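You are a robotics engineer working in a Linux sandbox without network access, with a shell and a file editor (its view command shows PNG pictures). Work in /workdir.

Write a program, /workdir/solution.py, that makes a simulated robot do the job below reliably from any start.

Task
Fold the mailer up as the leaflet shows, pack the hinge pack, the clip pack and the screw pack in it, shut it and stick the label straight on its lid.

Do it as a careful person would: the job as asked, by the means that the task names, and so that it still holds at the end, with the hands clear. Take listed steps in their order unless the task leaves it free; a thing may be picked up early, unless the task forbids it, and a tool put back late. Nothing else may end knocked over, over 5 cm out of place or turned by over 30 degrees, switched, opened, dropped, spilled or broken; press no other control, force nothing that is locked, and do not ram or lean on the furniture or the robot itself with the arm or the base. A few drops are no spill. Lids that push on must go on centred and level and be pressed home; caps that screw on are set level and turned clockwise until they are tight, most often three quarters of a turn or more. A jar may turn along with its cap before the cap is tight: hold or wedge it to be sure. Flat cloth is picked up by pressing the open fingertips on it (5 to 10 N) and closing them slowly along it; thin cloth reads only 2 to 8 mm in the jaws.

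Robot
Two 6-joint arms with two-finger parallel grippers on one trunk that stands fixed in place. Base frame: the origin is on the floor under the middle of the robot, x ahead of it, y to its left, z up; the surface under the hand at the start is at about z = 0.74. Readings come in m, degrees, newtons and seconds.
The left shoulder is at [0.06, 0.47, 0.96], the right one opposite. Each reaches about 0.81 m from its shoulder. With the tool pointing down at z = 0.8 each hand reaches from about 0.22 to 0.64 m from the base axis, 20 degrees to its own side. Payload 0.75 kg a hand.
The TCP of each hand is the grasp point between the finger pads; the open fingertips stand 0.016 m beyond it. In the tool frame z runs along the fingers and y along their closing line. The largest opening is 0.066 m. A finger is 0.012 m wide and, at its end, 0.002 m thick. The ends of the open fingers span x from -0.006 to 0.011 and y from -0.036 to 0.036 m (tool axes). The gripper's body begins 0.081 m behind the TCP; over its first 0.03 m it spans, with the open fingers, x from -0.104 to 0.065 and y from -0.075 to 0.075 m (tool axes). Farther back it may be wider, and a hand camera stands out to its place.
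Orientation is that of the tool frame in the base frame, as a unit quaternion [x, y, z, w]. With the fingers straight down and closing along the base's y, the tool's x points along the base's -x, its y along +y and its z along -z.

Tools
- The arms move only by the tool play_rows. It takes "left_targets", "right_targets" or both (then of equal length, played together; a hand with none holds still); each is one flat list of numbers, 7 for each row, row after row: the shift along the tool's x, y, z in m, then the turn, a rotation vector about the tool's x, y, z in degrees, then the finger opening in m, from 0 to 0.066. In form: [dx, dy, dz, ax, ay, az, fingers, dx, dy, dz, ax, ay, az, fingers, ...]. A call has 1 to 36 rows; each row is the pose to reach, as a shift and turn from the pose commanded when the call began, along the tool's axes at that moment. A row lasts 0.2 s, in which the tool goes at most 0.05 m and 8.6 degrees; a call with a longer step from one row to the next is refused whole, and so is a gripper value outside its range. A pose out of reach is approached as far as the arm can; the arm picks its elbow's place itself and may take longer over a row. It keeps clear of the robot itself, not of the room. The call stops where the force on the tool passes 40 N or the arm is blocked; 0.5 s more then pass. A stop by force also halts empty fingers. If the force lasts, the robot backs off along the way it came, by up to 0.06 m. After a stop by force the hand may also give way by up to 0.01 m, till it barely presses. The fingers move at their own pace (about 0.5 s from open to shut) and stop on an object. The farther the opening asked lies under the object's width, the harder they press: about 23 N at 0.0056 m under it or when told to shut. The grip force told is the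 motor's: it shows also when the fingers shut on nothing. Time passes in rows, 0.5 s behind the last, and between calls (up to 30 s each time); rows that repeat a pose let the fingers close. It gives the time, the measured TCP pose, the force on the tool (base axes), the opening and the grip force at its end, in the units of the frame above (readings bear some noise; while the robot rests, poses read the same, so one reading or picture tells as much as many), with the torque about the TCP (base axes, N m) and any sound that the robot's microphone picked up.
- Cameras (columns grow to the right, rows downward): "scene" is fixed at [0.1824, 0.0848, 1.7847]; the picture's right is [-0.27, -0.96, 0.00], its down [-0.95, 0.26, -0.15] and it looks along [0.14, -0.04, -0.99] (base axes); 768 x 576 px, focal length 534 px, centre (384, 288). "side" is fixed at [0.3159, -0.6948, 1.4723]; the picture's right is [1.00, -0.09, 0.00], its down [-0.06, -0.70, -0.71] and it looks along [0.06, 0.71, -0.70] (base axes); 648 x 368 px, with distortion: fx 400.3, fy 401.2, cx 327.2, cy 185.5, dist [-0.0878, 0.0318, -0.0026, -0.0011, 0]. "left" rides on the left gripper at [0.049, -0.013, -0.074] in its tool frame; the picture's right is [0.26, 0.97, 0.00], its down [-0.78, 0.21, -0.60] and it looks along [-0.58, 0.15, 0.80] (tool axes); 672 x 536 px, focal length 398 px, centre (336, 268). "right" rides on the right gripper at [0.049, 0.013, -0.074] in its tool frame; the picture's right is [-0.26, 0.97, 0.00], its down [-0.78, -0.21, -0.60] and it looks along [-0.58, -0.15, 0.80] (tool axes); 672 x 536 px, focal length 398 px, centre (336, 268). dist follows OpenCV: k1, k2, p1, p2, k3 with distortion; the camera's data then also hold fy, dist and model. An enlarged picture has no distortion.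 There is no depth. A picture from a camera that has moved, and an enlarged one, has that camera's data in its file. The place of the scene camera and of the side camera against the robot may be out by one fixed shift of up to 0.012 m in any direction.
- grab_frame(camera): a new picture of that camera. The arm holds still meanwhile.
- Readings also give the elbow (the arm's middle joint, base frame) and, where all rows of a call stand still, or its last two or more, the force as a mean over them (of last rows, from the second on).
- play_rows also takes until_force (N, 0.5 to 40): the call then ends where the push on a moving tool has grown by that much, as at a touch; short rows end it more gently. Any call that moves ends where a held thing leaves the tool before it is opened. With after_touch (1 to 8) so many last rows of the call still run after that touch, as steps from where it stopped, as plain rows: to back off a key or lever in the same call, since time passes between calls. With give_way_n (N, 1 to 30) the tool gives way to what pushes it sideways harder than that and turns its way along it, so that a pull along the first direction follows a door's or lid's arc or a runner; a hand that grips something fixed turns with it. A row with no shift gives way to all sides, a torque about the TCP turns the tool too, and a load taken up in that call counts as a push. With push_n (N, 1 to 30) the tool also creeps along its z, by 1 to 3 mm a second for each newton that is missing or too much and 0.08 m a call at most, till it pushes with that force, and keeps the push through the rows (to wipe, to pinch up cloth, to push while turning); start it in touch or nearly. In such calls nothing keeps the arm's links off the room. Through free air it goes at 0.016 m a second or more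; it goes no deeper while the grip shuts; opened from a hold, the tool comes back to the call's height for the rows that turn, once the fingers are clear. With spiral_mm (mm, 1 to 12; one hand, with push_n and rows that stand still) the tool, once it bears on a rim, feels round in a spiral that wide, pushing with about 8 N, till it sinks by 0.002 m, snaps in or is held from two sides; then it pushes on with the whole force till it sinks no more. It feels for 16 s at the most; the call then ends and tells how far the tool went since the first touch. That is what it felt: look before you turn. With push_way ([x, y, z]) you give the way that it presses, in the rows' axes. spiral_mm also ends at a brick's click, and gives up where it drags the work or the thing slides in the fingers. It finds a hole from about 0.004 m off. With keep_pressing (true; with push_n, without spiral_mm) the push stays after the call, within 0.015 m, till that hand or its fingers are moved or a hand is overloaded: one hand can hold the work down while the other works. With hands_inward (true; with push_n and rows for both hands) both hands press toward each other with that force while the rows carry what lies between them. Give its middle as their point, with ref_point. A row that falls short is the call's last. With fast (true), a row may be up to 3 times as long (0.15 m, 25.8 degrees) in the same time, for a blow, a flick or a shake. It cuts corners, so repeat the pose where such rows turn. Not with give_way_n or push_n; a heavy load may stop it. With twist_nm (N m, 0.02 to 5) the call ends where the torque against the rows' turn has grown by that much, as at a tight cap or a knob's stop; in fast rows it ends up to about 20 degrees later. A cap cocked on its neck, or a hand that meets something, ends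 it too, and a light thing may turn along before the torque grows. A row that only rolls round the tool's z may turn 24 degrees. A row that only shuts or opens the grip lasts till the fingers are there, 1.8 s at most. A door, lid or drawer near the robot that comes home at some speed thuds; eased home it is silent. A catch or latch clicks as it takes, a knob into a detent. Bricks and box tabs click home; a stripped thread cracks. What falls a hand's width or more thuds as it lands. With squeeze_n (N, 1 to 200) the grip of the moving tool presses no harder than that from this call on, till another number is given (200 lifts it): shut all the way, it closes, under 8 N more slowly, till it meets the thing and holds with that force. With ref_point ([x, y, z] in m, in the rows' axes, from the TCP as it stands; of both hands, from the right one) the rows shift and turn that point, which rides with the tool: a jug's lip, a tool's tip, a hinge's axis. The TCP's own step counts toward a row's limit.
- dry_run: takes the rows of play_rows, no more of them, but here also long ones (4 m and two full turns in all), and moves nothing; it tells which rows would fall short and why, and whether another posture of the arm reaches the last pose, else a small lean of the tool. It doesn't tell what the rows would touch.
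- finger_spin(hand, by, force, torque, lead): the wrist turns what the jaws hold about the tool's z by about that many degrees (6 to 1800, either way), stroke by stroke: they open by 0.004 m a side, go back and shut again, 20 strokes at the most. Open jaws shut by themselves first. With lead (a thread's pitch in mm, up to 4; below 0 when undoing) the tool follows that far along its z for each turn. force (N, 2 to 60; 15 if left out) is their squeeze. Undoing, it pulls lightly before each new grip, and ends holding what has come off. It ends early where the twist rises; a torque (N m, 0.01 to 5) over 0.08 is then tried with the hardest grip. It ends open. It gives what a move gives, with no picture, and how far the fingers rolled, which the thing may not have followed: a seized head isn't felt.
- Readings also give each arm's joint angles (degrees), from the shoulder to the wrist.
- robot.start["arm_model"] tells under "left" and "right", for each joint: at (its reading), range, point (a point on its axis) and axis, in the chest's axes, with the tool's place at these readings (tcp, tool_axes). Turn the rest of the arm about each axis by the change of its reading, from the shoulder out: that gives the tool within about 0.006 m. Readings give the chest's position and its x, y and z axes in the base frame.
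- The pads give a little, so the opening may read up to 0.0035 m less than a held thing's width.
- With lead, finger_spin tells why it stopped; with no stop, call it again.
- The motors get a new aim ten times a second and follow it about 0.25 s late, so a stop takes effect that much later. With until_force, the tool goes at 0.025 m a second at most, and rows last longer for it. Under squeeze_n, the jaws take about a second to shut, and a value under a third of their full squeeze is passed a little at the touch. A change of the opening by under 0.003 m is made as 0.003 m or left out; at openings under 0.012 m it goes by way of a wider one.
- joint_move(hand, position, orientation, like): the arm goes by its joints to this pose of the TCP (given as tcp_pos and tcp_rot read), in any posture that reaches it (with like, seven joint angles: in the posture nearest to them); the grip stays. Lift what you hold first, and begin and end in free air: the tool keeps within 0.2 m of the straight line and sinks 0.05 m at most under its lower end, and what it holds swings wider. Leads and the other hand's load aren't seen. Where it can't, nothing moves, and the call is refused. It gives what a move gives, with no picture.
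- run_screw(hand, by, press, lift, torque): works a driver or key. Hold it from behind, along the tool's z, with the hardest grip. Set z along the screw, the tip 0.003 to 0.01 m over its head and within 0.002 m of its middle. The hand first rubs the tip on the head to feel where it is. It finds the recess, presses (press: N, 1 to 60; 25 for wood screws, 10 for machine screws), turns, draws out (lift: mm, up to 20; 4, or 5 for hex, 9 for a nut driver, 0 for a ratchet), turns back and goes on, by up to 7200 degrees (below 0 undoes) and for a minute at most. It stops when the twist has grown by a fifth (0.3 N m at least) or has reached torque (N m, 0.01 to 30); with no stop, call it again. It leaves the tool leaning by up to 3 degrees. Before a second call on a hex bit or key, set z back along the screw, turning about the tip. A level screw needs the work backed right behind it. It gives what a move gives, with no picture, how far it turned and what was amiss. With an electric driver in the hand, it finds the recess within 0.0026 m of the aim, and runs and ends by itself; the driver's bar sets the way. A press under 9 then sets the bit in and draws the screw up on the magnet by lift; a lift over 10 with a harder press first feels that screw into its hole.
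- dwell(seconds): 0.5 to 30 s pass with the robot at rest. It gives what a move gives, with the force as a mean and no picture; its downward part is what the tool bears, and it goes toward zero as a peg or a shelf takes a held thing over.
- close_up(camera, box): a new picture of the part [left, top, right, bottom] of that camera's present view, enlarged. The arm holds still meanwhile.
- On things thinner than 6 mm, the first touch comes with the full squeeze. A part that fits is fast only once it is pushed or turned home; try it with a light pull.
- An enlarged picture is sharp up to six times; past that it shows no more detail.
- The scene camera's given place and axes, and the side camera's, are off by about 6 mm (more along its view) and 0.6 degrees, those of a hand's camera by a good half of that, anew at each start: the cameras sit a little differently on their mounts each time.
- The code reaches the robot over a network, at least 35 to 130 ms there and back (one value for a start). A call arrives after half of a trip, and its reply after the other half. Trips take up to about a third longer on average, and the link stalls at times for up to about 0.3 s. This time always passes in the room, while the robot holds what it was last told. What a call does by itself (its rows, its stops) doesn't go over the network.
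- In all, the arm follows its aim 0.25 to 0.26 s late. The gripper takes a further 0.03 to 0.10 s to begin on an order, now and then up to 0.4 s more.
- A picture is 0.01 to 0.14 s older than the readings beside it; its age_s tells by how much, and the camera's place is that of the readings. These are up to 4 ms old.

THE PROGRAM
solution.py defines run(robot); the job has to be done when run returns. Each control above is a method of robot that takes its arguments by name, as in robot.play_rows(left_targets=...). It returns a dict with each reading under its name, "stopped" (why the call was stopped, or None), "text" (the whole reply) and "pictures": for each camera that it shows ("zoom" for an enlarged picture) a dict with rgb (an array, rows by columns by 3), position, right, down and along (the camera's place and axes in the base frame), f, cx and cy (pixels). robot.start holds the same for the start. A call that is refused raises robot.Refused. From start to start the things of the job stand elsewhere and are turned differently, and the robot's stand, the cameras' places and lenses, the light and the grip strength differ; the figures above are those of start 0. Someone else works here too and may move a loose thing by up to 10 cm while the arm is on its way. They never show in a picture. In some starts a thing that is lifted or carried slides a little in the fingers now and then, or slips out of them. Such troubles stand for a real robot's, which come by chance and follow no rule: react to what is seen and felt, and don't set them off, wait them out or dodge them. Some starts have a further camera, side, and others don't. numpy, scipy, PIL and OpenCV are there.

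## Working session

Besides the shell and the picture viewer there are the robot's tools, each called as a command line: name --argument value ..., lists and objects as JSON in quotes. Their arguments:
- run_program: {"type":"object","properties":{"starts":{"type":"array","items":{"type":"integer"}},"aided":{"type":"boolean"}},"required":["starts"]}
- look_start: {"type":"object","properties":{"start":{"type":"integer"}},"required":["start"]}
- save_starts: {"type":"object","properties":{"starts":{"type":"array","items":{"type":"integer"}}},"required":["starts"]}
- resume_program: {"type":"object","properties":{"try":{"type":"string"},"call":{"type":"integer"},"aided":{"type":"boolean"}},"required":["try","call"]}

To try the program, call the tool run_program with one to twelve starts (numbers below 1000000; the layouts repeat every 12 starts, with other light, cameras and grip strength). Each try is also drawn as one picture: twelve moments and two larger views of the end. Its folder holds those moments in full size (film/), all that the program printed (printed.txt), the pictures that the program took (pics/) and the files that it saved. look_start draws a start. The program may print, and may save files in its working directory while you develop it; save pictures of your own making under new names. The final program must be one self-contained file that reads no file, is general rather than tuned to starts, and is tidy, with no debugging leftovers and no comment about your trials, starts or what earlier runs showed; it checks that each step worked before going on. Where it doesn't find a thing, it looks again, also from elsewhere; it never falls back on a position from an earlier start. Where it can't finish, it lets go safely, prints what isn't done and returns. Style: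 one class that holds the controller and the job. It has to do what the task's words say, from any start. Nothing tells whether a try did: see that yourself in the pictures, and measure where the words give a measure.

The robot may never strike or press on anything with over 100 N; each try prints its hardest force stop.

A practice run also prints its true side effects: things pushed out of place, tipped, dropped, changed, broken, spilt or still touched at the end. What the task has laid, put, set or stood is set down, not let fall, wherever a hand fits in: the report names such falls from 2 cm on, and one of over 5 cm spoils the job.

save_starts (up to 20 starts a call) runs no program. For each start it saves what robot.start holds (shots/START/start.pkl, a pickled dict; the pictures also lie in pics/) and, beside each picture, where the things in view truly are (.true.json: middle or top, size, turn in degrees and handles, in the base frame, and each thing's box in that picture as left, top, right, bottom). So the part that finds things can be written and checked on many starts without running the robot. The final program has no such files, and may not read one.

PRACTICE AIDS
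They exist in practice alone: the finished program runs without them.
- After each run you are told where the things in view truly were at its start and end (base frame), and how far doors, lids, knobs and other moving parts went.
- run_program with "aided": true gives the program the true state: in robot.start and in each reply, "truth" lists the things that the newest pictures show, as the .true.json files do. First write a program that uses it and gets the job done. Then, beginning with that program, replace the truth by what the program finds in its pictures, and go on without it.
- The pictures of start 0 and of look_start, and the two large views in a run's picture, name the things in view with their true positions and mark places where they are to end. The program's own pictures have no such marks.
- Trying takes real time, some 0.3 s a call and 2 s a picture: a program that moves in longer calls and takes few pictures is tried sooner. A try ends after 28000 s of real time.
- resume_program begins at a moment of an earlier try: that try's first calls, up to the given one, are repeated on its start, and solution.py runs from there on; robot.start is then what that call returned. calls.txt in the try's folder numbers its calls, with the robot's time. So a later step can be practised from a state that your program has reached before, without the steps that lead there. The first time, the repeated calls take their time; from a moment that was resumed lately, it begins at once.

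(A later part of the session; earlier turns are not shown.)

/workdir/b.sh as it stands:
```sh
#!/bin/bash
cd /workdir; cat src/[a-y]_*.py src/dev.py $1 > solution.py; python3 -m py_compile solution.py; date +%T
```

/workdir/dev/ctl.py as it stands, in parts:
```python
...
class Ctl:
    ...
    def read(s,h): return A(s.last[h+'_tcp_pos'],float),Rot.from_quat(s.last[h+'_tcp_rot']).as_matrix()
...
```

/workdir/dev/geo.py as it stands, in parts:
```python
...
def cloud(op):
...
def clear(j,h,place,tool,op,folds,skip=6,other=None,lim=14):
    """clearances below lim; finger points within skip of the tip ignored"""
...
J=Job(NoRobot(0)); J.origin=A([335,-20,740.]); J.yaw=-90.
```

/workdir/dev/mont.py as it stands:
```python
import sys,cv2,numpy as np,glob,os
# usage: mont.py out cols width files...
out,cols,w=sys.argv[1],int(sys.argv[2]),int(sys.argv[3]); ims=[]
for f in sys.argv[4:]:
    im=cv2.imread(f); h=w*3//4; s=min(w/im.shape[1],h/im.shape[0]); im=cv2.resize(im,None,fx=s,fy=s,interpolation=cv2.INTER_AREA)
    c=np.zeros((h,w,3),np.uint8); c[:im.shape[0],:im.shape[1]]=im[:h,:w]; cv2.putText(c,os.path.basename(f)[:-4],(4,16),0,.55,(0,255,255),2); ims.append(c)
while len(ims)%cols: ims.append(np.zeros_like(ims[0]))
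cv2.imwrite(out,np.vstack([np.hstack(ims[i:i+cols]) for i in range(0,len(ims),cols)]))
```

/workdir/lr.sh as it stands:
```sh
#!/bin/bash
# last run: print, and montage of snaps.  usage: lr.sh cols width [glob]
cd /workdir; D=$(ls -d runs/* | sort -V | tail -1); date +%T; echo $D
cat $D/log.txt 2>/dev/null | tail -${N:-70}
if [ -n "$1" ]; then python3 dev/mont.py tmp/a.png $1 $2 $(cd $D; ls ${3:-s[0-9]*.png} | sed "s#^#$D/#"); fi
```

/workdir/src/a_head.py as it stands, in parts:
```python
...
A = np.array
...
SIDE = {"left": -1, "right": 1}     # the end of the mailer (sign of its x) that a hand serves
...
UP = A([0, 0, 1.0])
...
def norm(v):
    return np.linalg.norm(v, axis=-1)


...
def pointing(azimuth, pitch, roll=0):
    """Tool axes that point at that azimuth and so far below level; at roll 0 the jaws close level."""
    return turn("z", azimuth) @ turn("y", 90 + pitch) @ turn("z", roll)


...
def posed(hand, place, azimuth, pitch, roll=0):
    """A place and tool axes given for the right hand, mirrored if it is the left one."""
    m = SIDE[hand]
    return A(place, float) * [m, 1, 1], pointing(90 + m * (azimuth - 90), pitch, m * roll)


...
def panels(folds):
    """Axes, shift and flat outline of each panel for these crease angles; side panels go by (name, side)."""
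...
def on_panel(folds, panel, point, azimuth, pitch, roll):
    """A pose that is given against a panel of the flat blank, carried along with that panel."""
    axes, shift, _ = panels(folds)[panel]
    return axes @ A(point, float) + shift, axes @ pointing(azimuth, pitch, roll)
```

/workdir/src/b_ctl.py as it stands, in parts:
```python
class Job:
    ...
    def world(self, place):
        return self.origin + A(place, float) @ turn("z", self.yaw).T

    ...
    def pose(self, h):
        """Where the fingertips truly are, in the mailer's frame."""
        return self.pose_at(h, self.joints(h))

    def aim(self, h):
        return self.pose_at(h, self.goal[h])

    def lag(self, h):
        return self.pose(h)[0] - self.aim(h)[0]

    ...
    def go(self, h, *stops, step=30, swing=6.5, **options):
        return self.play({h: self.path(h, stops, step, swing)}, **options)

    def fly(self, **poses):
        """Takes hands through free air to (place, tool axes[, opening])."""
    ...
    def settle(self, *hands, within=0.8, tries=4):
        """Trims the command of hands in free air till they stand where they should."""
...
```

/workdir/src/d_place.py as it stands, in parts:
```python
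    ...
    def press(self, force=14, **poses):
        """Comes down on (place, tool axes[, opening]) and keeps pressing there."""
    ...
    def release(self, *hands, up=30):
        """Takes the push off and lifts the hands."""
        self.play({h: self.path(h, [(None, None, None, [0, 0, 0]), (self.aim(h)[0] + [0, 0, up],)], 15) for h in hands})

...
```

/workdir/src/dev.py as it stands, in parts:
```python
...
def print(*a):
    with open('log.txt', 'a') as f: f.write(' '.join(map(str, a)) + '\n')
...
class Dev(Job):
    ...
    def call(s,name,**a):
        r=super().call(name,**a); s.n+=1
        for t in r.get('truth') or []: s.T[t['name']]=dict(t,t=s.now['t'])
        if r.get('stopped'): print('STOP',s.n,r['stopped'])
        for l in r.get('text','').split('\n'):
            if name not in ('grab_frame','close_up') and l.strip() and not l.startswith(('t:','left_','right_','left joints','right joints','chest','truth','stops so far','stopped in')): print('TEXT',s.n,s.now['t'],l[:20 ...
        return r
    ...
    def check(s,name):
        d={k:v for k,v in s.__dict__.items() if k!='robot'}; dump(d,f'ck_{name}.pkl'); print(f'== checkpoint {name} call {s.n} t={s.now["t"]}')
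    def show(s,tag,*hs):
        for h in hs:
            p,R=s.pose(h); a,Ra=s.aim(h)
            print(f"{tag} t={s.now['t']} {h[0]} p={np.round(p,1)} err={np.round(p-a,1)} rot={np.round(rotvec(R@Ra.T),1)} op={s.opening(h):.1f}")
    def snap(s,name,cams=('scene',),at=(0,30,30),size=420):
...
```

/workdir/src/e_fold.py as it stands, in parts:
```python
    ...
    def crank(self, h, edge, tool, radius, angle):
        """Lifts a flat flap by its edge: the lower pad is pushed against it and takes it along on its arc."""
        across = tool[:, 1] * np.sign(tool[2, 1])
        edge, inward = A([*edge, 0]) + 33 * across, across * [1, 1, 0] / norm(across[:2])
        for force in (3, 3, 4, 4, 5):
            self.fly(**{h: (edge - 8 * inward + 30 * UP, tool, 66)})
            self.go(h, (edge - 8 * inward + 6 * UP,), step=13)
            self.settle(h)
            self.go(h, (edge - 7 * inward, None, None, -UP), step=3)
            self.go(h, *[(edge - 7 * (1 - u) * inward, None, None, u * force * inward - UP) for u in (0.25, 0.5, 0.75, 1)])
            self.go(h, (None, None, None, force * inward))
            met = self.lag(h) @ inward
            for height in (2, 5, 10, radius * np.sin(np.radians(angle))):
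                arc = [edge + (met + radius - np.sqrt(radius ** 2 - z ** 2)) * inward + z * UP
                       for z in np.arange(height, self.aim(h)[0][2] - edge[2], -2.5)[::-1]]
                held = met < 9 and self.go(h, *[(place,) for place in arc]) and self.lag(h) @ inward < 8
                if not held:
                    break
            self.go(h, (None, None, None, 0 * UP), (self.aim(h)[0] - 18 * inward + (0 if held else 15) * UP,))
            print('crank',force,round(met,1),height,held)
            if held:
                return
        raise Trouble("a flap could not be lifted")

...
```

```bash
cd /workdir; cat src/c_cal.py; cat dev/e11.py; cat dev/off.py; ls runs | tail -20; cat runs/033_start0/log.txt
```

```text
    # ------------------------------------------------------------------ cameras and calibration
    def scene_view(self, middle=None, width=None):
        """A picture of the scene camera; with a middle (base frame), enlarged to that width there."""
        if middle is None:
            view = View(self.call("grab_frame", camera="scene")["pictures"]["scene"])
        else:
            size = A(self.scene.rgb.shape[1::-1])
            half = size / 2 * min(1, width * self.scene.f / norm(middle - self.scene.place) / size[0])
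            at = np.clip(self.scene.pixel(middle), half, size - half)
            box = [int(v) for v in (*(at - half), *(at + half))]
            view = View(self.call("close_up", camera="scene", box=box)["pictures"]["zoom"])
        view.told = view.place, view.axes
        view.place, view.axes = view.place + self.scene_fix[:3], rotation(self.scene_fix[3:]) @ view.axes
        return view

    def hand_view(self, h):
        view = View(self.call("grab_frame", camera=h)["pictures"][h])
        place, tool = self.reading(h)
        view.hand, view.joints = h, self.joints(h)
        view.seat = (view.place - place) @ tool, tool.T @ view.axes
        return self.seat(view)

    def seat(self, view, own=False):
        """Puts a hand camera where it truly is, in the base frame or in that of its own fingertips."""
        place, tool = (np.zeros(3), np.eye(3)) if own else self.true_pose(view.hand, view.joints)
        mount = self.mount[view.hand]
        view.place, view.axes = place + tool @ (view.seat[0] + mount[:3]), tool @ rotation(mount[3:]) @ view.seat[1]
        return view

    def plan_view(self, view, height, pitch=3.0):
        """The picture as a map of a level plane; gives it with the base coordinates of its pixels."""
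        grid = np.stack([*np.meshgrid(np.arange(100, 800, pitch), np.arange(-600, 650, pitch), indexing="ij")], -1)
        at = view.pixel(np.dstack([grid, np.full(grid.shape[:2], height)])).astype(np.float32) - 0.5
        return cv2.remap(view.soft, at[..., 0], at[..., 1], cv2.INTER_LINEAR), grid

    @staticmethod
    def cardness(rgb):
        """From 0 to 1: how much a colour looks like brown card."""
        r, g, b = np.moveaxis(rgb, -1, 0)
        warmth, hue = (r - b) / (r + b + 10), (g - b) / (np.maximum(r - b, 0) + 3)
        return np.clip((warmth - 0.07) / 0.08, 0, 1) * (warmth < 0.62) * (hue > 0.25) * (hue < 1.0)

    def seek_blank(self):
        """Finds the flat blank anywhere on the table; gives its frame as (x, y, yaw)."""
        colours, grid = self.plan_view(self.scene_view(), self.table + 3, 4.0)
        card = cv2.copyMakeBorder(self.cardness(colours).astype(np.float32) - 0.5, *[72] * 4, cv2.BORDER_CONSTANT, value=-0.5)
        best = (-1,)
        for yaw in range(0, 360, 3):
            shape = np.zeros((145, 145), np.uint8)
            corners = (OUTLINE @ turn("z", yaw)[:2, :2].T / 4 + 72)[:, ::-1]
            cv2.fillPoly(shape, [np.round(corners * 16).astype(np.int32)], 1, shift=4)
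            pattern = 2.0 * shape - cv2.dilate(shape, np.ones((9, 9), np.uint8))
            _, score, _, (j, i) = cv2.minMaxLoc(cv2.matchTemplate(card, pattern.astype(np.float32), cv2.TM_CCORR))
            best = max(best, (2 * score / abs(pattern).sum(), *grid[i, j], yaw))
        if best[0] < 0.55:
            raise Trouble("the blank is not to be seen")
        return A(best[1:])

    def blank_marks(self, view, frame, table, reach, hidden=None):
        """Edge points of the flat blank as a picture shows them: which, at what pixel, normal and weight."""
        axes = turn("z", frame[2])
        points, outward = EDGE @ axes.T + [frame[0], frame[1], table], EDGE_OUT @ axes.T
        brown = view.soft[..., 0] - view.soft[..., 2]
        at, normal, fall = view.edges(brown, points, np.cross([0, 0, 1], outward), outward, reach, hidden)
        good = (fall > 0.25 * np.percentile(brown, 85)) & ((points - view.place) @ view.axes[:, 2] > 20)
        good &= ~EDGE_SLOT | (reach <= 8)
        facing = ((view.place - points) * outward).sum(1) / norm(view.place - points) > 0.15
        return good, at[good], normal[good], np.where(facing, 0.3, 1.0)[good]

    @staticmethod
    def blank_misfit(view, frame, table, marks):
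        good, at, normal, weight = marks
        points = EDGE[good] @ turn("z", frame[2]).T + [frame[0], frame[1], table]
        return weight * ((view.pixel(points) - at) * normal).sum(1)

    def find_blank(self):
        """Sets the mailer's frame from the scene camera's view of the flat blank; gives that view."""
        frame = self.seek_blank()
        view = self.scene_view(A([*frame[:2], self.table]) + turn("z", frame[2]) @ [0, 50, 0], 660)
        for reach in (16, 8, 4, 3):
            marks = self.blank_marks(view, frame, self.table, reach)
            frame = least_squares(lambda x: self.blank_misfit(view, x, self.table, marks), frame,
                                  loss="cauchy", f_scale=reach / 6).x
        self.origin, self.yaw = A([*frame[:2], self.table]), wrap(frame[2])
        return view

    @staticmethod
    def finger_points(opening, back):
        """Corners of both fingers so far behind their ends: [finger, inner or outer, -x or +x side]."""
        half, thick, slope_in, slope_out, slope_low, slope_high = FINGER
        back = A(back, float)[:, None, None, None]
        x = A([-half, half]) + back * A([-slope_low, slope_high])
        y = A([-1, 1])[:, None, None] * (opening / 2 + A([[0], [thick]]) + back * A([[slope_in], [slope_out]]))
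        return np.stack(np.broadcast_arrays(x, y, -back), -1)

    def finger_edges(self, opening):
        """Points, directions and outward ways of the fingers' outline as their own camera sees it."""
        c = self.finger_points(opening, np.r_[0, np.linspace(3, 28, 12)])
        points, along, outward = [], [], []
        for k in (0, 1):
            for line, out in ((c[1:, k, 1, 1], c[1:, k, 1, 1] - c[1:, k, 0, 0]),
                              (c[1:, k, 0, 0], c[1:, k, 0, 0] - c[1:, k, 1, 1]),
                              (np.linspace(*c[0, k, 0], 12)[2:-2], A([[0, 1 - 2 * k, 1.0]] * 8))):
                points += [line]
                along += [np.gradient(line, axis=0)]
                outward += [0.1 * out]
        return map(np.vstack, (points, along, outward))

    def finger_mask(self, view, margin):
        """The part of a hand camera's picture that its open fingers hide."""
        mask = np.zeros(view.rgb.shape[:2], np.uint8)
        self.seat(view, own=True)
        corners = self.finger_points(66, [0, 55])
        for k in (0, 1):
            hull = cv2.convexHull(view.pixel(corners[:, k].reshape(-1, 3)).clip(-9999, 9999).astype(np.int32))
            cv2.fillConvexPoly(mask, hull, 1)
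        self.seat(view)
        return cv2.dilate(mask, np.ones((2 * margin + 1,) * 2, np.uint8))

    def finger_marks(self, views, reach):
        view = self.seat(views[0], own=True)
        dark = -np.mean([v.soft[..., 0] for v in views], 0)
        at, normal, fall = view.edges(dark, *self.finger_edges(66), reach)
        return at, normal * (fall > 8)[:, None]

    def finger_misfit(self, view, marks):
        points = next(self.finger_edges(66))
        return ((self.seat(view, own=True).pixel(points) - marks[0]) * marks[1]).sum(1)

    def survey(self):
        """Pictures of the blank by both hand cameras."""
        views = []
        for h in HANDS:
            for pose in SURVEY:
                place, tool = posed(h, pose[3:], *pose[:3])
                self.fly(**{h: (self.local([*HOME, TABLE] + turn("z", -90) @ place), turn("z", -90 - self.yaw) @ tool, 66)})
                self.call("dwell", seconds=0.5)
                views.append(self.hand_view(h))
            self.park(h)
        return views

    def fit_mount(self, views):
        """Fits a hand camera's place to the outline of its fingers; gives their edge marks."""
        h = views[0].hand

        def misfit(mount):
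            self.mount[h] = mount
            return np.r_[self.finger_misfit(views[0], marks), mount / ARM_SPREAD[15:]]

        for reach in (30, 15, 6, 3):
            marks = self.finger_marks(views, reach)
            self.mount[h] = least_squares(misfit, self.mount[h], loss="cauchy", f_scale=max(1, reach / 6)).x
        return self.finger_marks(views, 3)

    def calibrate(self, views):
        """Fits the errors of the arms, the camera mounts and the blank's frame to the hand cameras' pictures."""
        own = {h: [v for v in views if v.hand == h] for h in HANDS}
        fingers = {h: self.fit_mount(own[h]) for h in HANDS}
        hidden = {h: self.finger_mask(own[h][0], 7) for h in HANDS}
        spread = np.r_[12, 12, 1, 1.5, ARM_SPREAD, ARM_SPREAD]
        prior = np.r_[self.origin[:2], self.yaw, TABLE, np.zeros(42)]
        x = np.concatenate([prior[:4]] + [part[h] for h in HANDS for part in (self.zero, self.shift, self.wrist, self.mount)])

        def adopt(x):
            for h, errors in zip(HANDS, x[4:].reshape(2, -1)):
                self.zero[h], self.shift[h], self.wrist[h], self.mount[h] = np.split(errors, [6, 9, 15])

        def misfits(x):
            adopt(x)
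            return ([3 * self.finger_misfit(own[h][0], fingers[h]) for h in HANDS]
                    + [self.blank_misfit(self.seat(v), x[:3], x[3], m) for v, m in zip(views, marks)])

        for reach in (60, 40, 24, 14, 8, 5, 4):
            adopt(x)
            marks = [self.blank_marks(self.seat(v), x[:3], x[3], reach, hidden[v.hand]) for v in views]
            scale, leeway = max(reach / 5, 1), spread * (1 if reach < 20 else np.r_[[1] * 4, [*[1] * 6, *[0.2] * 9, *[1] * 6] * 2])
            for _ in range(4):
                error = np.concatenate(misfits(x))
                slope = A([(np.concatenate(misfits(x + 0.01 * e)) - error) / 0.01 for e in np.eye(len(x))]).T
                weight = 1 / (1 + (error / scale) ** 2) / (4 * scale) ** 2
                x = x - np.linalg.solve(slope.T * weight @ slope + np.diag(leeway ** -2.0),
                                        slope.T @ (weight * error) + (x - prior) / leeway ** 2)
        self.fit_error = [abs(e) for e in misfits(x)[2:]]
        self.table, self.origin, self.yaw = x[3], x[[0, 1, 3]], wrap(x[2])
        return all(sum((e < 2).sum() for e, v in zip(self.fit_error, views) if v.hand == h) > 400 for h in HANDS)

    def fix_scene(self, view):
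        """Shifts and turns the scene camera so that it sees the blank where the hands do."""
        frame, (place, axes), x = [*self.origin[:2], self.yaw], view.told, self.scene_fix

        def misfit(x):
            view.place, view.axes = place + x[:3], rotation(x[3:]) @ axes
            return np.r_[self.blank_misfit(view, frame, self.table, marks), 4 * x / [8, 8, 9, 0.5, 0.5, 0.5]]

        for reach in (45, 20, 8, 4, 3):
            marks = self.blank_marks(view, frame, self.table, reach)
            x = least_squares(misfit, x, loss="soft_l1", f_scale=max(1, reach / 6)).x
            misfit(x)
        self.scene_fix = x

import re
def main(robot):
    j=Dev(robot); j.origin=A([*HOME,740.]); j.park(*HANDS); rng=np.random.default_rng(1); D=[]
    for k in range(14):
        while 1:
            L=posed('left',(rng.uniform(20,90),rng.uniform(-40,100),110),rng.uniform(130,220),rng.uniform(45,90),rng.choice([0,0,90,-90,45,-45]))
            if j.easy('left',*L): break
        j.fly(left=(*L,rng.choice([0,66]))); n=0
        while n<14:
            R=pointing(rng.uniform(120,230),rng.uniform(35,90),rng.choice([0,0,90,-90,45,-45])); end=L[0]+[0,rng.uniform(-90,90),rng.uniform(-50,90)]; st=end+[250,0,0]
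            if not all(j.easy('right',p,R) for p in (st,(st+end)/2,end+[40,0,0])): continue
            n+=1; o,ax=j.sent['right']; o=o-ax@TIP; rows=[]; P=[]; op=float(rng.choice([0,.066]))
            for u in np.linspace(0,1,36):
                p,T=j.world(st+(end-st)*u),turn('z',j.yaw)@R; P.append((p,T)); rows+=[*map(float,(p-T@TIP-o)@ax/1000),*map(float,rotvec(ax.T@T)),op]
            try: t=robot.dry_run(right_targets=rows)['text']
            except Exception as e: t=str(e)
            if len(D)<3: print(t[:700])
            D.append((j.sent['left'],j.joints('left'),j.grip['left'],P,op*1000,t))
    dump(D,'dry.pkl')
# offline helper: exec the sources
import glob,sys,os,builtins
src=''.join(open(f).read() for f in sorted(glob.glob('/workdir/src/[a-y]_*.py')))+open('/workdir/src/dev.py').read()
exec(compile(src,'solution','exec'),globals())
print=builtins.print
class NoRobot:
    def __init__(s,n): s.start=pickle.load(open(f'/workdir/shots/{n%12}/start.pkl','rb'))
021_start0
021_start5
022_start11
023_start0
023_start4
023_start5
023_start7
024_start0
024_start4
024_start5
024_start7
025_start0
026_start0
027_start0
028_start0
029_start0
030_start0
031_start0
032_start0
033_start0
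crank 3 -1.7 25.810939635797073 True
  ## cranked box [ 1. -9.  2.] -1 tilt 0  Rlidwing=18
hold t=169.5 l p=[-11.1 -14.    6. ] err=[-1.1  1.  -0. ] rot=[-4.4 -2.3  4.5] op=65.5
pre t=174.0 r p=[122.3 182.   33.2] err=[-0.5  0.   0.4] rot=[0.1 0.2 0.1] op=66.0
under t=175.8 r p=[ 98.1 180.1  27.9] err=[-4.7 -1.9  1.1] rot=[-0.2  0.2 -0.2] op=66.0
  ##  box [ 2. -9.  1.] -1 tilt 0  Rlidwing=19
== checkpoint under call 156 t=175.8
10 t=177.7 r p=[105.8 170.4  51.3] err=[-0.3 -0.1  0.7] rot=[-0.2  0.3 -0.2] op=66.0
  ##  box [ 2. -9.  1.] -1 tilt 0  bw=4 lid=2 Rlidwing=27
20 t=179.6 r p=[110.6 156.3  72.2] err=[ 0.3 -0.4  1. ] rot=[-0.5  0.3 -0.3] op=66.0
  ##  box [ 2. -9.  1.] -1 tilt 0  bw=10 lid=6 Rlidwing=33
30 t=181.5 r p=[116.6 142.   90.2] err=[ 1.7  0.9 -0. ] rot=[-0.4  0.  -0.4] op=66.0
  ##  box [ 2. -9.  1.] -1 tilt 0  bw=14 lid=9 Rlidwing=44
38 t=182.8 r p=[115.5 124.  102.7] err=[-2.6 -3.4 -0.7] rot=[-0.8  0.2 -0. ] op=66.0
  ##  box [ 2. -9.  1.] -1 tilt 0  Rlidwing=18
48 t=184.1 r p=[110.2 100.6 114.2] err=[-6.9 -6.2  2.5] rot=[-0.2  0.5  0.8] op=66.0
  ##  box [ 2. -9.  1.] -1 tilt 0  Rlidwing=18
  ## up box [ 2. -9.  1.] -1 tilt 0  Rlidwing=18
54 t=186.3 r p=[83.1 68.7 93.2] err=[ -9.7 -10.9   3. ] rot=[-0.3  0.3  1.3] op=66.0
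  ##  box [ 2. -9.  1.] -1 tilt 0  Rlidwing=18
66 t=188.4 r p=[71.3 33.5 73.8] err=[-12.  -17.8   1.6] rot=[-0.5  0.2  2.8] op=66.0
  ##  box [ 2. -9.  1.] -1 tilt 0  Rlidwing=18
80 t=190.1 r p=[73.4  9.6 55.5] err=[ -9.2 -22.8  -1.9] rot=[-0.5 -0.7  4.2] op=66.0
  ##  box [ 2. -9.  1.] -1 tilt 0  
90 t=191.4 r p=[75.  -4.1 48.2] err=[ -7.7 -27.1  -3.3] rot=[-0.2 -1.1  5.2] op=66.0
  ##  box [ 2. -9.  1.] -1 tilt 0  
97 t=192.7 r p=[ 75.9 -11.7  40.8] err=[ -6.9 -29.   -5.7] rot=[-0.  -1.2  5.8] op=66.0
  ##  box [ 2. -9.  1.] -1 tilt 0  
  ## up box [ 2. -9.  1.] -1 tilt 0  
== checkpoint t95 call 180 t=192.7
  ## back box [ 2. -9.  1.] -1 tilt 0  Rlidwing=18
```

View /workdir/start0/pics/000_scene.png

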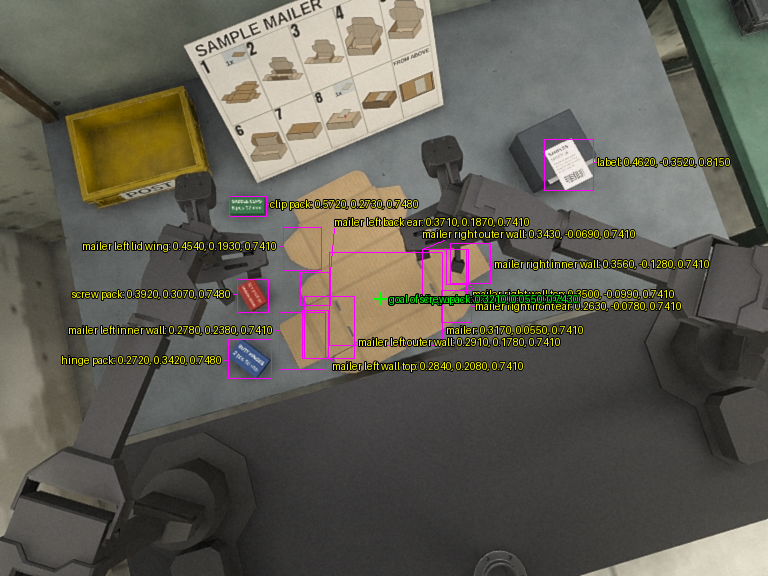

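View /workdir/start0/pics/000_side.png

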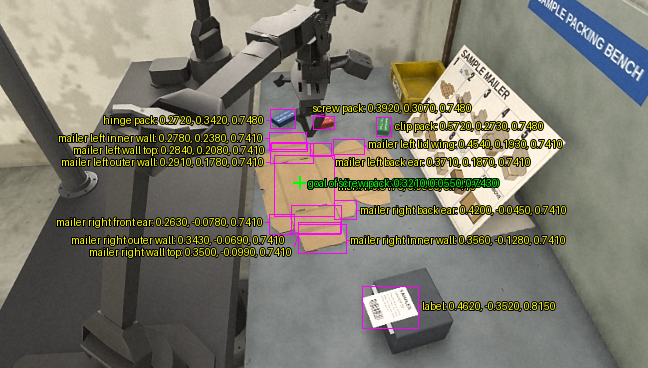

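```bash
cd /workdir
cat > tmp/p1.py <<'E'
exec(open('/workdir/dev/geo.py').read())
J.origin=A([338,-15,740.])
def pad(h,folds,panel,point,a,s,op):
    m=SIDE[h]; P,R=on_panel(folds,panel,*posed(h,point,0,0)[:1],90+m*(90+a),s,m*90)
    ax=panels(folds)[panel][0]; inner=R[:,1]*np.sign(R[:,1]@ax[:,2])
    return P+op/2*inner,R,op
def packs(P,R,op):
    Q=J.world(cloud(round(op))[0]@R.T+P); k=Q[:,1]>185
    return round(Q[k,2].min()-757) if k.any() else 99
h='left'; m=-1
hold=(*posed('left',(10,-15,6),90,55,0),66); hold=(A([10,-15,6.]),pointing(90,55,0),66)
print('B2')
for th,ph,w,a,s in [(0,0,31,0,5),(5,3,31,0,0),(10,6,28,0,-3),(20,9,26,0,-6),(35,10,25,5,-8),(50,15,26,10,-8)]:
    f={'back':th,'lid':ph,('wing',m):w}
    P,R,op=pad(h,f,('wing',m),(108,180,0),a,s,66); c,q=clear(J,h,P,R,op,f,other=hold)
    print(th,P.round(),c,q.round(),packs(P,R,op))
print('B3')
side=(A([180,-10,6.]),pointing(195,62,180),66)
for th,a,s,op in [(26,15,14,66),(26,25,12,66),(35,20,8,66),(50,25,0,66),(70,25,-5,66),(97,28,-8,66),(110,30,-8,40),(120,30,-10,30),(130,32,-14,24),(140,35,-18,24),(150,35,-25,24),(150,45,-25,24)]:
    f={'back':th,('wing',m):16}
    P,R,op=pad(h,f,'back',(78,118,0),a,s,op); c,q=clear(J,h,P,R,op,f,other=hold if th<100 else side)
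    print(th,a,s,P.round(),c,None if q is None else q.round(),packs(P,R,op))
E
python3 tmp/p1.py
```

```text
B2
0 [-86. 180.  37.] {'wingL': (0.0, 'f+6')} [ 26.  53.  75.  72.  50. -23.] 16
5 [-89. 174.  53.] {'wingL': (0.5, 'f+6')} [ 26.  50.  84.  84.  48. -42.] 19
10 [-92. 166.  67.] {'wingL': (0.9, 'f+6')} [ 25.  48.  90.  97.  51. -61.] 18
20 [-95. 149.  89.] {'wingL': (1.2, 'f+6')} [ 25.  44.  98. 108.  55. -83.] 28
35 [-97. 122. 111.] {'wingL': (1.4, 'f+6')} [  26.   40.  105.  110.   57. -100.] 54
50 [-96.  84. 125.] {'wingL': (1.4, 'f+6')} [ 30.  32. 116. -61. -54.  55.] 70
B3
26 15 14 [-70.  96.  56.] {'back': (3.2, 'f+6'), 'lid': (-1.4, 'f+9'), 'backEL': (5.5, 'f+15'), 'wingL': (-1.4, 'f+18'), 'table': (12.2, 'rail')} [ 28.  51.  91.  94.  62. -76.] 5
26 25 12 [-72.  95.  56.] {'back': (4.5, 'f+6'), 'lid': (-1.4, 'f+12'), 'backEL': (8.3, 'f+12'), 'wingL': (-1.4, 'f+18')} [ 27.  54.  81.  81.  68. -67.] 13
35 20 8 [-74.  87.  63.] {'back': (3.9, 'f+6'), 'lid': (-0.6, 'f+12'), 'backEL': (7.0, 'f+15'), 'wingL': (-0.6, 'f+12')} [ 27.  51.  90.  90.  67. -83.] 12
50 25 0 [-78.  71.  71.] {'back': (4.8, 'f+6'), 'lid': (0.5, 'f+6'), 'backEL': (8.6, 'f+12'), 'wingL': (0.8, 'f+9')} [ 27.  49.  91.  85.  69. -94.] 30
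70 25 -5 [-81.  47.  74.] {'back': (5.0, 'f+6'), 'lid': (1.1, 'f+6'), 'backEL': (8.9, 'f+12'), 'wingL': (1.5, 'f+6')} [  29.   44.  100.   89.   64. -117.] 31
97 28 -8 [-82.  15.  63.] {'back': (5.5, 'f+6'), 'lid': (1.4, 'f+6'), 'backEL': (9.8, 'f+12'), 'wingL': (1.7, 'f+6')} [ 35.  36. 113. -80. -51.  31.] 39
110 30 -8 [-80.  14.  57.] {'back': (5.7, 'f+6'), 'lid': (1.4, 'f+6'), 'backEL': (10.2, 'f+12'), 'wingL': (1.7, 'f+6')} [ 38.  34. 118. -69. -44.  12.] 35
120 30 -10 [-80.  10.  51.] {'back': (5.8, 'f+6'), 'lid': (1.6, 'f+6'), 'backEL': (10.3, 'f+12'), 'wingL': (1.9, 'f+6')} [ 40.  34. 121. -60. -43.  -3.] 30
130 32 -14 [-80.   4.  45.] {'back': (6.2, 'f+6'), 'lid': (2.0, 'f+6'), 'backEL': (11.0, 'f+9'), 'wingL': (-1.4, 'f-60')} [ 42.  33. 122. -54. -39. -16.] 31
140 35 -18 [-81.  -3.  36.] {'back': (6.6, 'f+6'), 'lid': (2.4, 'f+6'), 'backEL': (11.6, 'f+9'), 'wingL': (-1.4, 'f-54')} [ 46.  32. 125. -41. -35. -31.] 31
150 35 -25 [-82.  -9.  27.] {'back': (6.8, 'f+6'), 'lid': (3.0, 'f+6'), 'backEL': (12.0, 'f+9'), 'wingL': (-1.5, 'f-60')} [ 48.  33. 125. -37. -32. -41.] 21
150 45 -25 [-82.  -9.  27.] {'back': (8.0, 'f+6'), 'lid': (3.0, 'f+6'), 'tuck': (12.8, 'd405'), 'backEL': (13.0, 'f+6'), 'wingL': (-1.4, 'f-57')} [ 54.  30. 125. -15. -22. -52.] 44
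```

```bash
cd /workdir; cat > dev/e14.py <<'E'
def pad(h,folds,panel,point,a,s,op,F=0):
    m=SIDE[h]; P,R=on_panel(folds,panel,A(point)*[m,1,1],90+m*(90+a),s,m*90)
    n=panels(folds)[panel][0][:,2]; inner=R[:,1]*np.sign(R[:,1]@n)
    return P+op/2*inner,R,op,F*panels(folds)['back'][0][:,2]
def table(T,x): T=A(T,float); return [np.interp(x,T[:,0],c) for c in T.T[1:]]
def b2(th,F=None):
    ph,w,a,s=table([(0,0,31,0,5),(5,3,31,0,0),(10,6,28,0,-3),(20,9,26,0,-6),(35,10,25,5,-8),(50,15,26,10,-8)],th)
    return pad('left',{'back':th,'lid':ph,('wing',-1):w},('wing',-1),(108,180,0),a,s,66,.8*min(1,th/15) if F is None else F)
def b3(th,F,z=0,x=78):
    a,s=table([(26,25,12),(35,22,6),(50,25,0),(70,25,-5),(97,28,-8)],th)
    return pad('left',{'back':th},'back',(x,118,z),a,s,66,F)
def main(robot):
    j=Dev(robot,load='/workdir/runs/024_start0/ck_cal.pkl'); h='left'
    j.press(20,right=(A([60,180,3.]),pointing(160,74,-20)))
    j.crank(h,(-132.7,180),pointing(0,82,-90),45,35); j.ang('cranked')
    j.release('right'); j.press(22,right=(A([10,-15,6.]),pointing(90,55,0),66)); j.show('hold','right')
    P,R,_,F=b2(0); P=P*[1,1,0]+[0,0,29]
    j.go(h,(P+[-28,0,6],R),step=15); j.settle(h); j.show('pre',h)
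    j.go(h,(P+[-24,0,0],),(P+[-3,0,0],R,None,[.3,0,0]),step=4); j.show('under',h); j.ang()
    last=0
    for th in (0,10,20,35,50):
        j.go(h,*[b2(t) for t in np.linspace(last,th,4)[1:]],step=8); last=th
        j.show(f'{th}',h); j.ang()
    j.snap('up',('scene','side'),at=(-20,40,60),size=480)
    j.call('dwell',seconds=10); j.ang('10s')
    j.go(h,b2(35,.4),b2(22,0),b2(16,0),step=8); j.ang('down')
    j.go(h,(j.aim(h)[0]+[-45,0,0],),step=15); j.ang('out')
    j.check('b2')
E
./b.sh dev/e14.py
```

```text
07:15:45
```

resume_program --try "024_start0" --call 121 --aided true

```text
start 0: the program ran to its end; ended at 199 s after 59 calls; force stops 0; side effects: pk mailer lid is still touched; picture: runs/034_start0/film.png
truly, at the start (base frame, m): mailer middle [0.317, 0.055, 0.741], turned -78.0 degrees; hinge pack middle [0.272, 0.342, 0.748], turned -142.0 degrees; mailer inside top [0.321, 0.055, 0.743], turned -78.0 degrees; clip pack middle [0.572, 0.273, 0.748], turned -105.0 degrees; screw pack middle [0.392, 0.307, 0.748], turned 17.0 degrees; label middle [0.462, -0.352, 0.815], turned -79.0 degrees; mailer right outer wall middle [0.343, -0.069, 0.741], turned to -0.0 degrees (shut 90.0, open 0.0); mailer right wall top middle [0.35, -0.099, 0.741], turned to 0.0 degrees (shut 90.0, open 0.0); mailer left back ear middle [0.371, 0.187, 0.741], turned to 0.0 degrees (shut 90.0, open 0.0); mailer right back ear middle [0.42, -0.045, 0.741], turned to 0.0 degrees (shut 90.0, open 0.0); mailer left lid wing middle [0.454, 0.193, 0.741], turned to 0.0 degrees (shut 90.0, open 0.0); mailer right inner wall middle [0.356, -0.128, 0.741], turned to 0.0 degrees (shut 90.0, open 0.0); mailer right front ear middle [0.263, -0.078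, 0.741], turned to -0.0 degrees (shut 90.0, open 0.0); mailer left inner wall middle [0.278, 0.238, 0.741], turned to 0.0 degrees (shut 90.0, open 0.0); mailer left wall top middle [0.284, 0.208, 0.741], turned to 0.0 degrees (shut 90.0, open 0.0); mailer left outer wall middle [0.291, 0.178, 0.741], turned to -0.0 degrees (shut 90.0, open 0.0)
truly, at the end (base frame, m): mailer middle [0.335, -0.014, 0.742], turned -89.0 degrees; hinge pack middle [0.272, 0.342, 0.748], turned -142.0 degrees; mailer inside top [0.339, -0.014, 0.743], turned -89.0 degrees; clip pack middle [0.572, 0.273, 0.748], turned -105.0 degrees; screw pack middle [0.392, 0.307, 0.748], turned 17.0 degrees; label middle [0.462, -0.352, 0.815], turned -79.0 degrees; mailer left lid wing middle [0.496, 0.093, 0.751], turned to 27.5 degrees (shut 90.0, open 0.0); mailer right lid wing middle [0.499, -0.118, 0.742], turned to 0.1 degrees (shut 90.0, open 0.0); mailer lid middle [0.497, -0.011, 0.741], turned to 0.0 degrees (shut 90.0, open 0.0); mailer tuck flap middle [0.573, -0.01, 0.742], turned to 0.1 degrees (shut 90.0, open 0.0); mailer left back ear middle [0.413, 0.106, 0.742], turned to 0.1 degrees (shut 90.0, open 0.0); mailer back wall middle [0.417, -0.013, 0.742], turned to -0.0 degrees (shut 90.0, open 0.0); mailer right back ear middle [0.417, -0.131, 0.742], turned to 0.1 degrees (shut 90.0, open 0.0); mailer left outer wall middle [0.333, 0.112, 0.742], turned to -0.0 degrees (shut 90.0, open 0.0); mailer left wall top middle [0.333, 0.143, 0.742], turned to -0.0 degrees (shut 90.0, open 0.0); mailer right outer wall middle [0.337, -0.14, 0.742], turned to 0.0 degrees (shut 90.0, open 0.0)
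truly, parts that move: mailer right outer wall turns from 90 (shut) to 0 (open) degrees: -0 at the start, -0 to 0.1 on the way, 0 at the end; mailer right wall top turns from 90 (shut) to 0 (open) degrees: 0 at the start, 0 to 0 on the way, -0 at the end; mailer left back ear turns from 90 (shut) to 0 (open) degrees: 0 at the start, 0 to 0.1 on the way, 0.1 at the end; mailer right back ear turns from 90 (shut) to 0 (open) degrees: 0 at the start, 0 to 0.1 on the way, 0.1 at the end; mailer left lid wing turns from 90 (shut) to 0 (open) degrees: 0 at the start, 0 to 56.7 on the way, 27.5 at the end; mailer right inner wall turns from 90 (shut) to 0 (open) degrees: 0 at the start, 0 to 0 on the way, -0 at the end; mailer right front ear turns from 90 (shut) to 0 (open) degrees: -0 at the start, -0 to -0 on the way, 0 at the end; mailer left inner wall turns from 90 (shut) to 0 (open) degrees: 0 at the start, 0 to 0 on the way, -0 at the end
```

```bash
cd /workdir; ./lr.sh 2 600
```

```text
07:17:19
runs/034_start0
crank 3 -1.0 25.810939635797073 False
crank 3 -0.0 25.810939635797073 False
crank 4 22.7 2 False
crank 4 22.5 2 False
crank 5 28.7 2 False
Traceback (most recent call last):
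  File "solution.py", line 823, in run
    try: main(robot)
         ~~~~^^^^^^^
  File "solution.py", line 844, in main
    j.crank(h,(-132.7,180),pointing(0,82,-90),45,35); j.ang('cranked')
    ~~~~~~~^^^^^^^^^^^^^^^^^^^^^^^^^^^^^^^^^^^^^^^^^
  File "solution.py", line 738, in crank
    raise Trouble("a flap could not be lifted")
<run_path>.Trouble: a flap could not be lifted
ls: cannot access 's[0-9]*.png': No such file or directory
Traceback (most recent call last):
  File "/workdir/dev/mont.py", line 8, in <module>
    cv2.imwrite(out,np.vstack([np.hstack(ims[i:i+cols]) for i in range(0,len(ims),cols)]))
                    ~~~~~~~~~^^^^^^^^^^^^^^^^^^^^^^^^^^^^^^^^^^^^^^^^^^^^^^^^^^^^^^^^^^^^
ValueError: need at least one array to concatenate
```

```bash
cd /workdir; python3 - <<'E'
s=open('src/e_fold.py').read()
old=s[s.index("                arc = [edge"):s.index("                if not held:")]
new='''                rises = np.arcsin(np.arange(height, self.aim(h)[0][2] - edge[2], -2.5)[::-1] / radius)
                arc = [(edge + (met + radius * (1 - np.cos(a))) * inward + radius * np.sin(a) * UP, None, None,
                        force * (np.cos(a) * inward - np.sin(a) * UP)) for a in rises]
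                held = met < 9 and self.go(h, *arc) and self.lag(h) @ inward < 8
                print('  lag', self.lag(h))
'''
open('src/e_fold.py','w').write(s.replace(old,new))
E
./b.sh dev/e14.py
```

```text
07:17:33
```

resume_program --try "024_start0" --call 121 --aided true

```text
start 0: the program ran to its end; ended at 206 s after 65 calls; force stops 1, the hardest at 40 N; side effects: none; picture: runs/035_start0/film.png
truly, at the start (base frame, m): mailer middle [0.317, 0.055, 0.741], turned -78.0 degrees; hinge pack middle [0.272, 0.342, 0.748], turned -142.0 degrees; mailer inside top [0.321, 0.055, 0.743], turned -78.0 degrees; clip pack middle [0.572, 0.273, 0.748], turned -105.0 degrees; screw pack middle [0.392, 0.307, 0.748], turned 17.0 degrees; label middle [0.462, -0.352, 0.815], turned -79.0 degrees; mailer right outer wall middle [0.343, -0.069, 0.741], turned to -0.0 degrees (shut 90.0, open 0.0); mailer right wall top middle [0.35, -0.099, 0.741], turned to 0.0 degrees (shut 90.0, open 0.0); mailer left back ear middle [0.371, 0.187, 0.741], turned to 0.0 degrees (shut 90.0, open 0.0); mailer right back ear middle [0.42, -0.045, 0.741], turned to 0.0 degrees (shut 90.0, open 0.0); mailer left lid wing middle [0.454, 0.193, 0.741], turned to 0.0 degrees (shut 90.0, open 0.0); mailer right inner wall middle [0.356, -0.128, 0.741], turned to 0.0 degrees (shut 90.0, open 0.0); mailer right front ear middle [0.263, -0.078, 0.741], turned to -0.0 degrees (shut 90.0, open 0.0); mailer left inner wall middle [0.278, 0.238, 0.741], turned to 0.0 degrees (shut 90.0, open 0.0); mailer left wall top middle [0.284, 0.208, 0.741], turned to 0.0 degrees (shut 90.0, open 0.0); mailer left outer wall middle [0.291, 0.178, 0.741], turned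 to -0.0 degrees (shut 90.0, open 0.0)
truly, at the end (base frame, m): mailer middle [0.323, -0.056, 0.742], turned -90.0 degrees; hinge pack middle [0.272, 0.342, 0.748], turned -142.0 degrees; mailer inside top [0.327, -0.056, 0.743], turned -90.0 degrees; clip pack middle [0.572, 0.273, 0.748], turned -105.0 degrees; screw pack middle [0.392, 0.307, 0.748], turned 17.0 degrees; label middle [0.462, -0.352, 0.815], turned -79.0 degrees; mailer lid middle [0.484, -0.055, 0.741], turned to 0.0 degrees (shut 90.0, open 0.0); mailer left lid wing middle [0.484, 0.052, 0.744], turned to 6.2 degrees (shut 90.0, open 0.0); mailer tuck flap middle [0.561, -0.054, 0.742], turned to 0.1 degrees (shut 90.0, open 0.0); mailer right lid wing middle [0.486, -0.162, 0.742], turned to 0.1 degrees (shut 90.0, open 0.0); mailer left back ear middle [0.402, 0.063, 0.742], turned to 0.1 degrees (shut 90.0, open 0.0); mailer back wall middle [0.404, -0.055, 0.742], turned to -0.0 degrees (shut 90.0, open 0.0); mailer right back ear middle [0.404, -0.174, 0.742], turned to 0.1 degrees (shut 90.0, open 0.0); mailer left outer wall middle [0.322, 0.07, 0.742], turned to 0.0 degrees (shut 90.0, open 0.0); mailer left wall top middle [0.322, 0.101, 0.742], turned to 0.0 degrees (shut 90.0, open 0.0); mailer left inner wall middle [0.322, 0.132, 0.742], turned to 0.0 degrees (shut 90.0, open 0.0)
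truly, parts that move: mailer right outer wall turns from 90 (shut) to 0 (open) degrees: -0 at the start, -0 to 0.1 on the way, 0 at the end; mailer right wall top turns from 90 (shut) to 0 (open) degrees: 0 at the start, 0 to 0 on the way, -0 at the end; mailer left back ear turns from 90 (shut) to 0 (open) degrees: 0 at the start, 0 to 0.1 on the way, 0.1 at the end; mailer right back ear turns from 90 (shut) to 0 (open) degrees: 0 at the start, 0 to 0.1 on the way, 0.1 at the end; mailer left lid wing turns from 90 (shut) to 0 (open) degrees: 0 at the start, 0 to 10.6 on the way, 6.2 at the end; mailer right inner wall turns from 90 (shut) to 0 (open) degrees: 0 at the start, 0 to 0 on the way, -0 at the end; mailer right front ear turns from 90 (shut) to 0 (open) degrees: -0 at the start, -0 to -0 on the way, 0 at the end; mailer left inner wall turns from 90 (shut) to 0 (open) degrees: 0 at the start, 0 to 0 on the way, 0 at the end
```

```bash
cd /workdir; ./lr.sh 2 600
```

```text
07:19:03
runs/035_start0
  lag [-0.23 -0.09 -3.28]
  lag [-0.16  0.14 -3.28]
  lag [-0.26  0.92 -2.68]
  lag [ 13.51 -11.42  -2.81]
crank 3 -1.4 25.810939635797073 False
  lag [-0.35 -2.32 -3.57]
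  lag [-0.56 -3.21 -3.27]
  lag [-0.76 -3.02 -4.01]
  lag [ 12.47 -13.54  -4.69]
crank 3 -0.9 25.810939635797073 False
  lag [-0.16 -4.25 -3.41]
  lag [-0.52 -4.18 -4.45]
  lag [-0.95 -3.99 -6.87]
STOP 167 stopped in row 7 (right hand): the force on the tool passed its limit at 40 N (the readings are from after the stop) (hand on the other arm); the commanded pose is now the measured one
PLAY FAILED 167 ['left']
  lag [0. 0. 0.]
crank 4 -0.7 25.810939635797073 False
  lag [ 26.66 -17.71   1.68]
crank 4 26.7 2 False
PLAY FAILED 184 ['left']
  lag [11.18 -3.47  0.07]
crank 5 11.2 2 False
Traceback (most recent call last):
  File "solution.py", line 825, in run
    try: main(robot)
         ~~~~^^^^^^^
  File "solution.py", line 846, in main
    j.crank(h,(-132.7,180),pointing(0,82,-90),45,35); j.ang('cranked')
    ~~~~~~~^^^^^^^^^^^^^^^^^^^^^^^^^^^^^^^^^^^^^^^^^
  File "solution.py", line 740, in crank
    raise Trouble("a flap could not be lifted")
<run_path>.Trouble: a flap could not be lifted
ls: cannot access 's[0-9]*.png': No such file or directory
Traceback (most recent call last):
  File "/workdir/dev/mont.py", line 8, in <module>
    cv2.imwrite(out,np.vstack([np.hstack(ims[i:i+cols]) for i in range(0,len(ims),cols)]))
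                    ~~~~~~~~~^^^^^^^^^^^^^^^^^^^^^^^^^^^^^^^^^^^^^^^^^^^^^^^^^^^^^^^^^^^^
ValueError: need at least one array to concatenate
```

```bash
cd /workdir; ls runs/035_start0 runs/035_start0/film; tail -66 runs/035_start0/calls.txt | cut -c1-150 | head -40
```

```text
runs/035_start0:
calls.txt
film
film.png
log.txt
pics
printed.txt
solution.py
wrench.pk

runs/035_start0/film:
00_135s.png
01_143s.png
02_143s.png
03_151s.png
04_159s.png
05_167s.png
06_167s.png
07_177s.png
08_187s.png
09_197s.png
10_197s.png
11_206s.png
121 135.2 s close_up
122 137.6 s play_rows
123 138.6 s play_rows
124 139.4 s play_rows
125 140.2 s play_rows
126 141.1 s play_rows
127 142.9 s play_rows
128 145.1 s play_rows
129 146.1 s play_rows
130 146.9 s play_rows
131 147.7 s play_rows
132 148.5 s play_rows
133 149.4 s play_rows
134 150.6 s play_rows
135 151.9 s play_rows
136 152.7 s play_rows
137 153.5 s play_rows
138 154.5 s play_rows
139 155.7 s play_rows
140 157.7 s play_rows
141 158.7 s play_rows
142 159.9 s play_rows
143 160.9 s play_rows
144 161.7 s play_rows
145 162.5 s play_rows
146 163.3 s play_rows
147 164.5 s play_rows
148 165.9 s play_rows
149 166.7 s play_rows
150 167.5 s play_rows
151 168.5 s play_rows
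152 169.7 s play_rows
153 171.7 s play_rows
154 172.7 s play_rows
155 173.7 s play_rows
156 174.7 s play_rows
157 175.5 s play_rows
158 176.3 s play_rows
159 177.1 s play_rows
160 177.8 s play_rows
```

View /workdir/runs/035_start0/film.png

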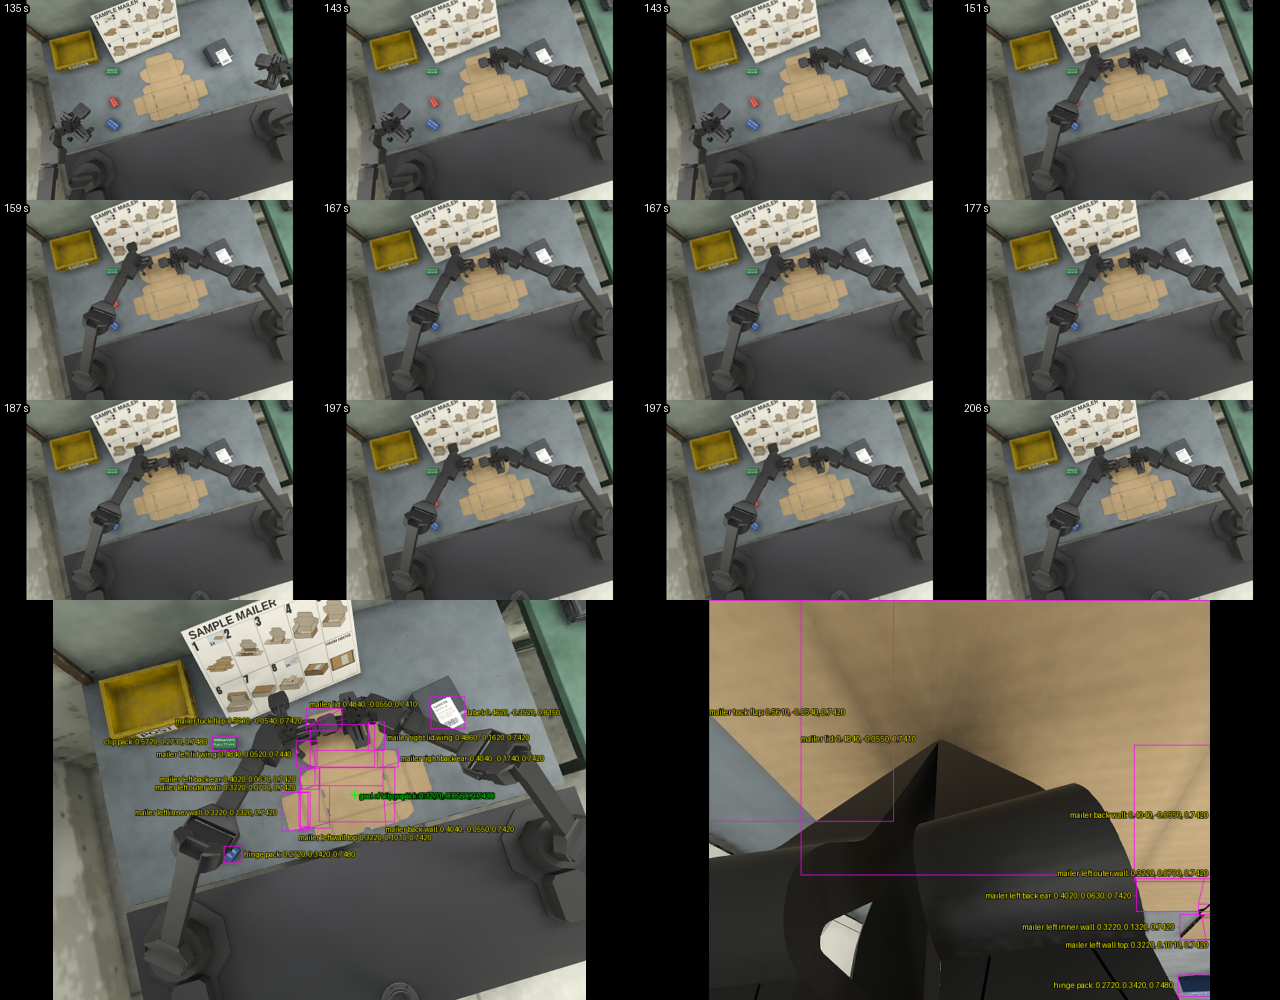

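```bash
cd /workdir; python3 - <<'E'
s=open('src/dev.py').read()
s+='''def _angle(s,name):
    s.call('grab_frame',camera='scene'); t=s.T.get('mailer '+name)
    return round(t['now'],1) if t and t['t']>=s.now['t']-.01 else None
Dev.angle=_angle
'''
open('src/dev.py','w').write(s)
E
cat > dev/e15.py <<'E'
def main(robot):
    j=Dev(robot,load='/workdir/runs/024_start0/ck_cal.pkl'); h='left'; W='left lid wing'
    j.press(22,right=(A([70,180,3.]),pointing(170,60,0)))
    tool=pointing(0,82,-90)
    across = tool[:, 1] * np.sign(tool[2, 1])
    edge, inward = A([-132.7,180, 0]) + 33 * across, across * [1, 1, 0] / norm(across[:2])
    for force in (3,6,2,4.5):
        j.fly(**{h: (edge - 8 * inward + 30 * UP, tool, 66)})
        j.go(h, (edge - 8 * inward + 6 * UP,), step=13); j.settle(h)
        j.go(h, (edge - 7 * inward, None, None, -UP), step=3); j.show('down',h)
        j.go(h, *[(edge - 7 * (1 - u) * inward, None, None, u * force * inward - UP) for u in (0.25, 0.5, 0.75, 1)]); j.show('met',h); print(force,j.angle(W))
        p=j.aim(h)[0]
        j.go(h,*[(p+z*UP,None,None,force*inward) for z in (3,5,7,9)])
        for k in range(7):
            print('  t',j.now['t'],'lift',(j.pose(h)[0]-edge).round(2),'wing',j.angle(W))
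            j.call('dwell',seconds=1)
        j.go(h,(None,None,None,0*UP),(j.aim(h)[0]-18*inward+15*UP,)); print('rest',j.angle(W)); j.ang()
E
./b.sh dev/e15.py
```

```text
07:20:23
```

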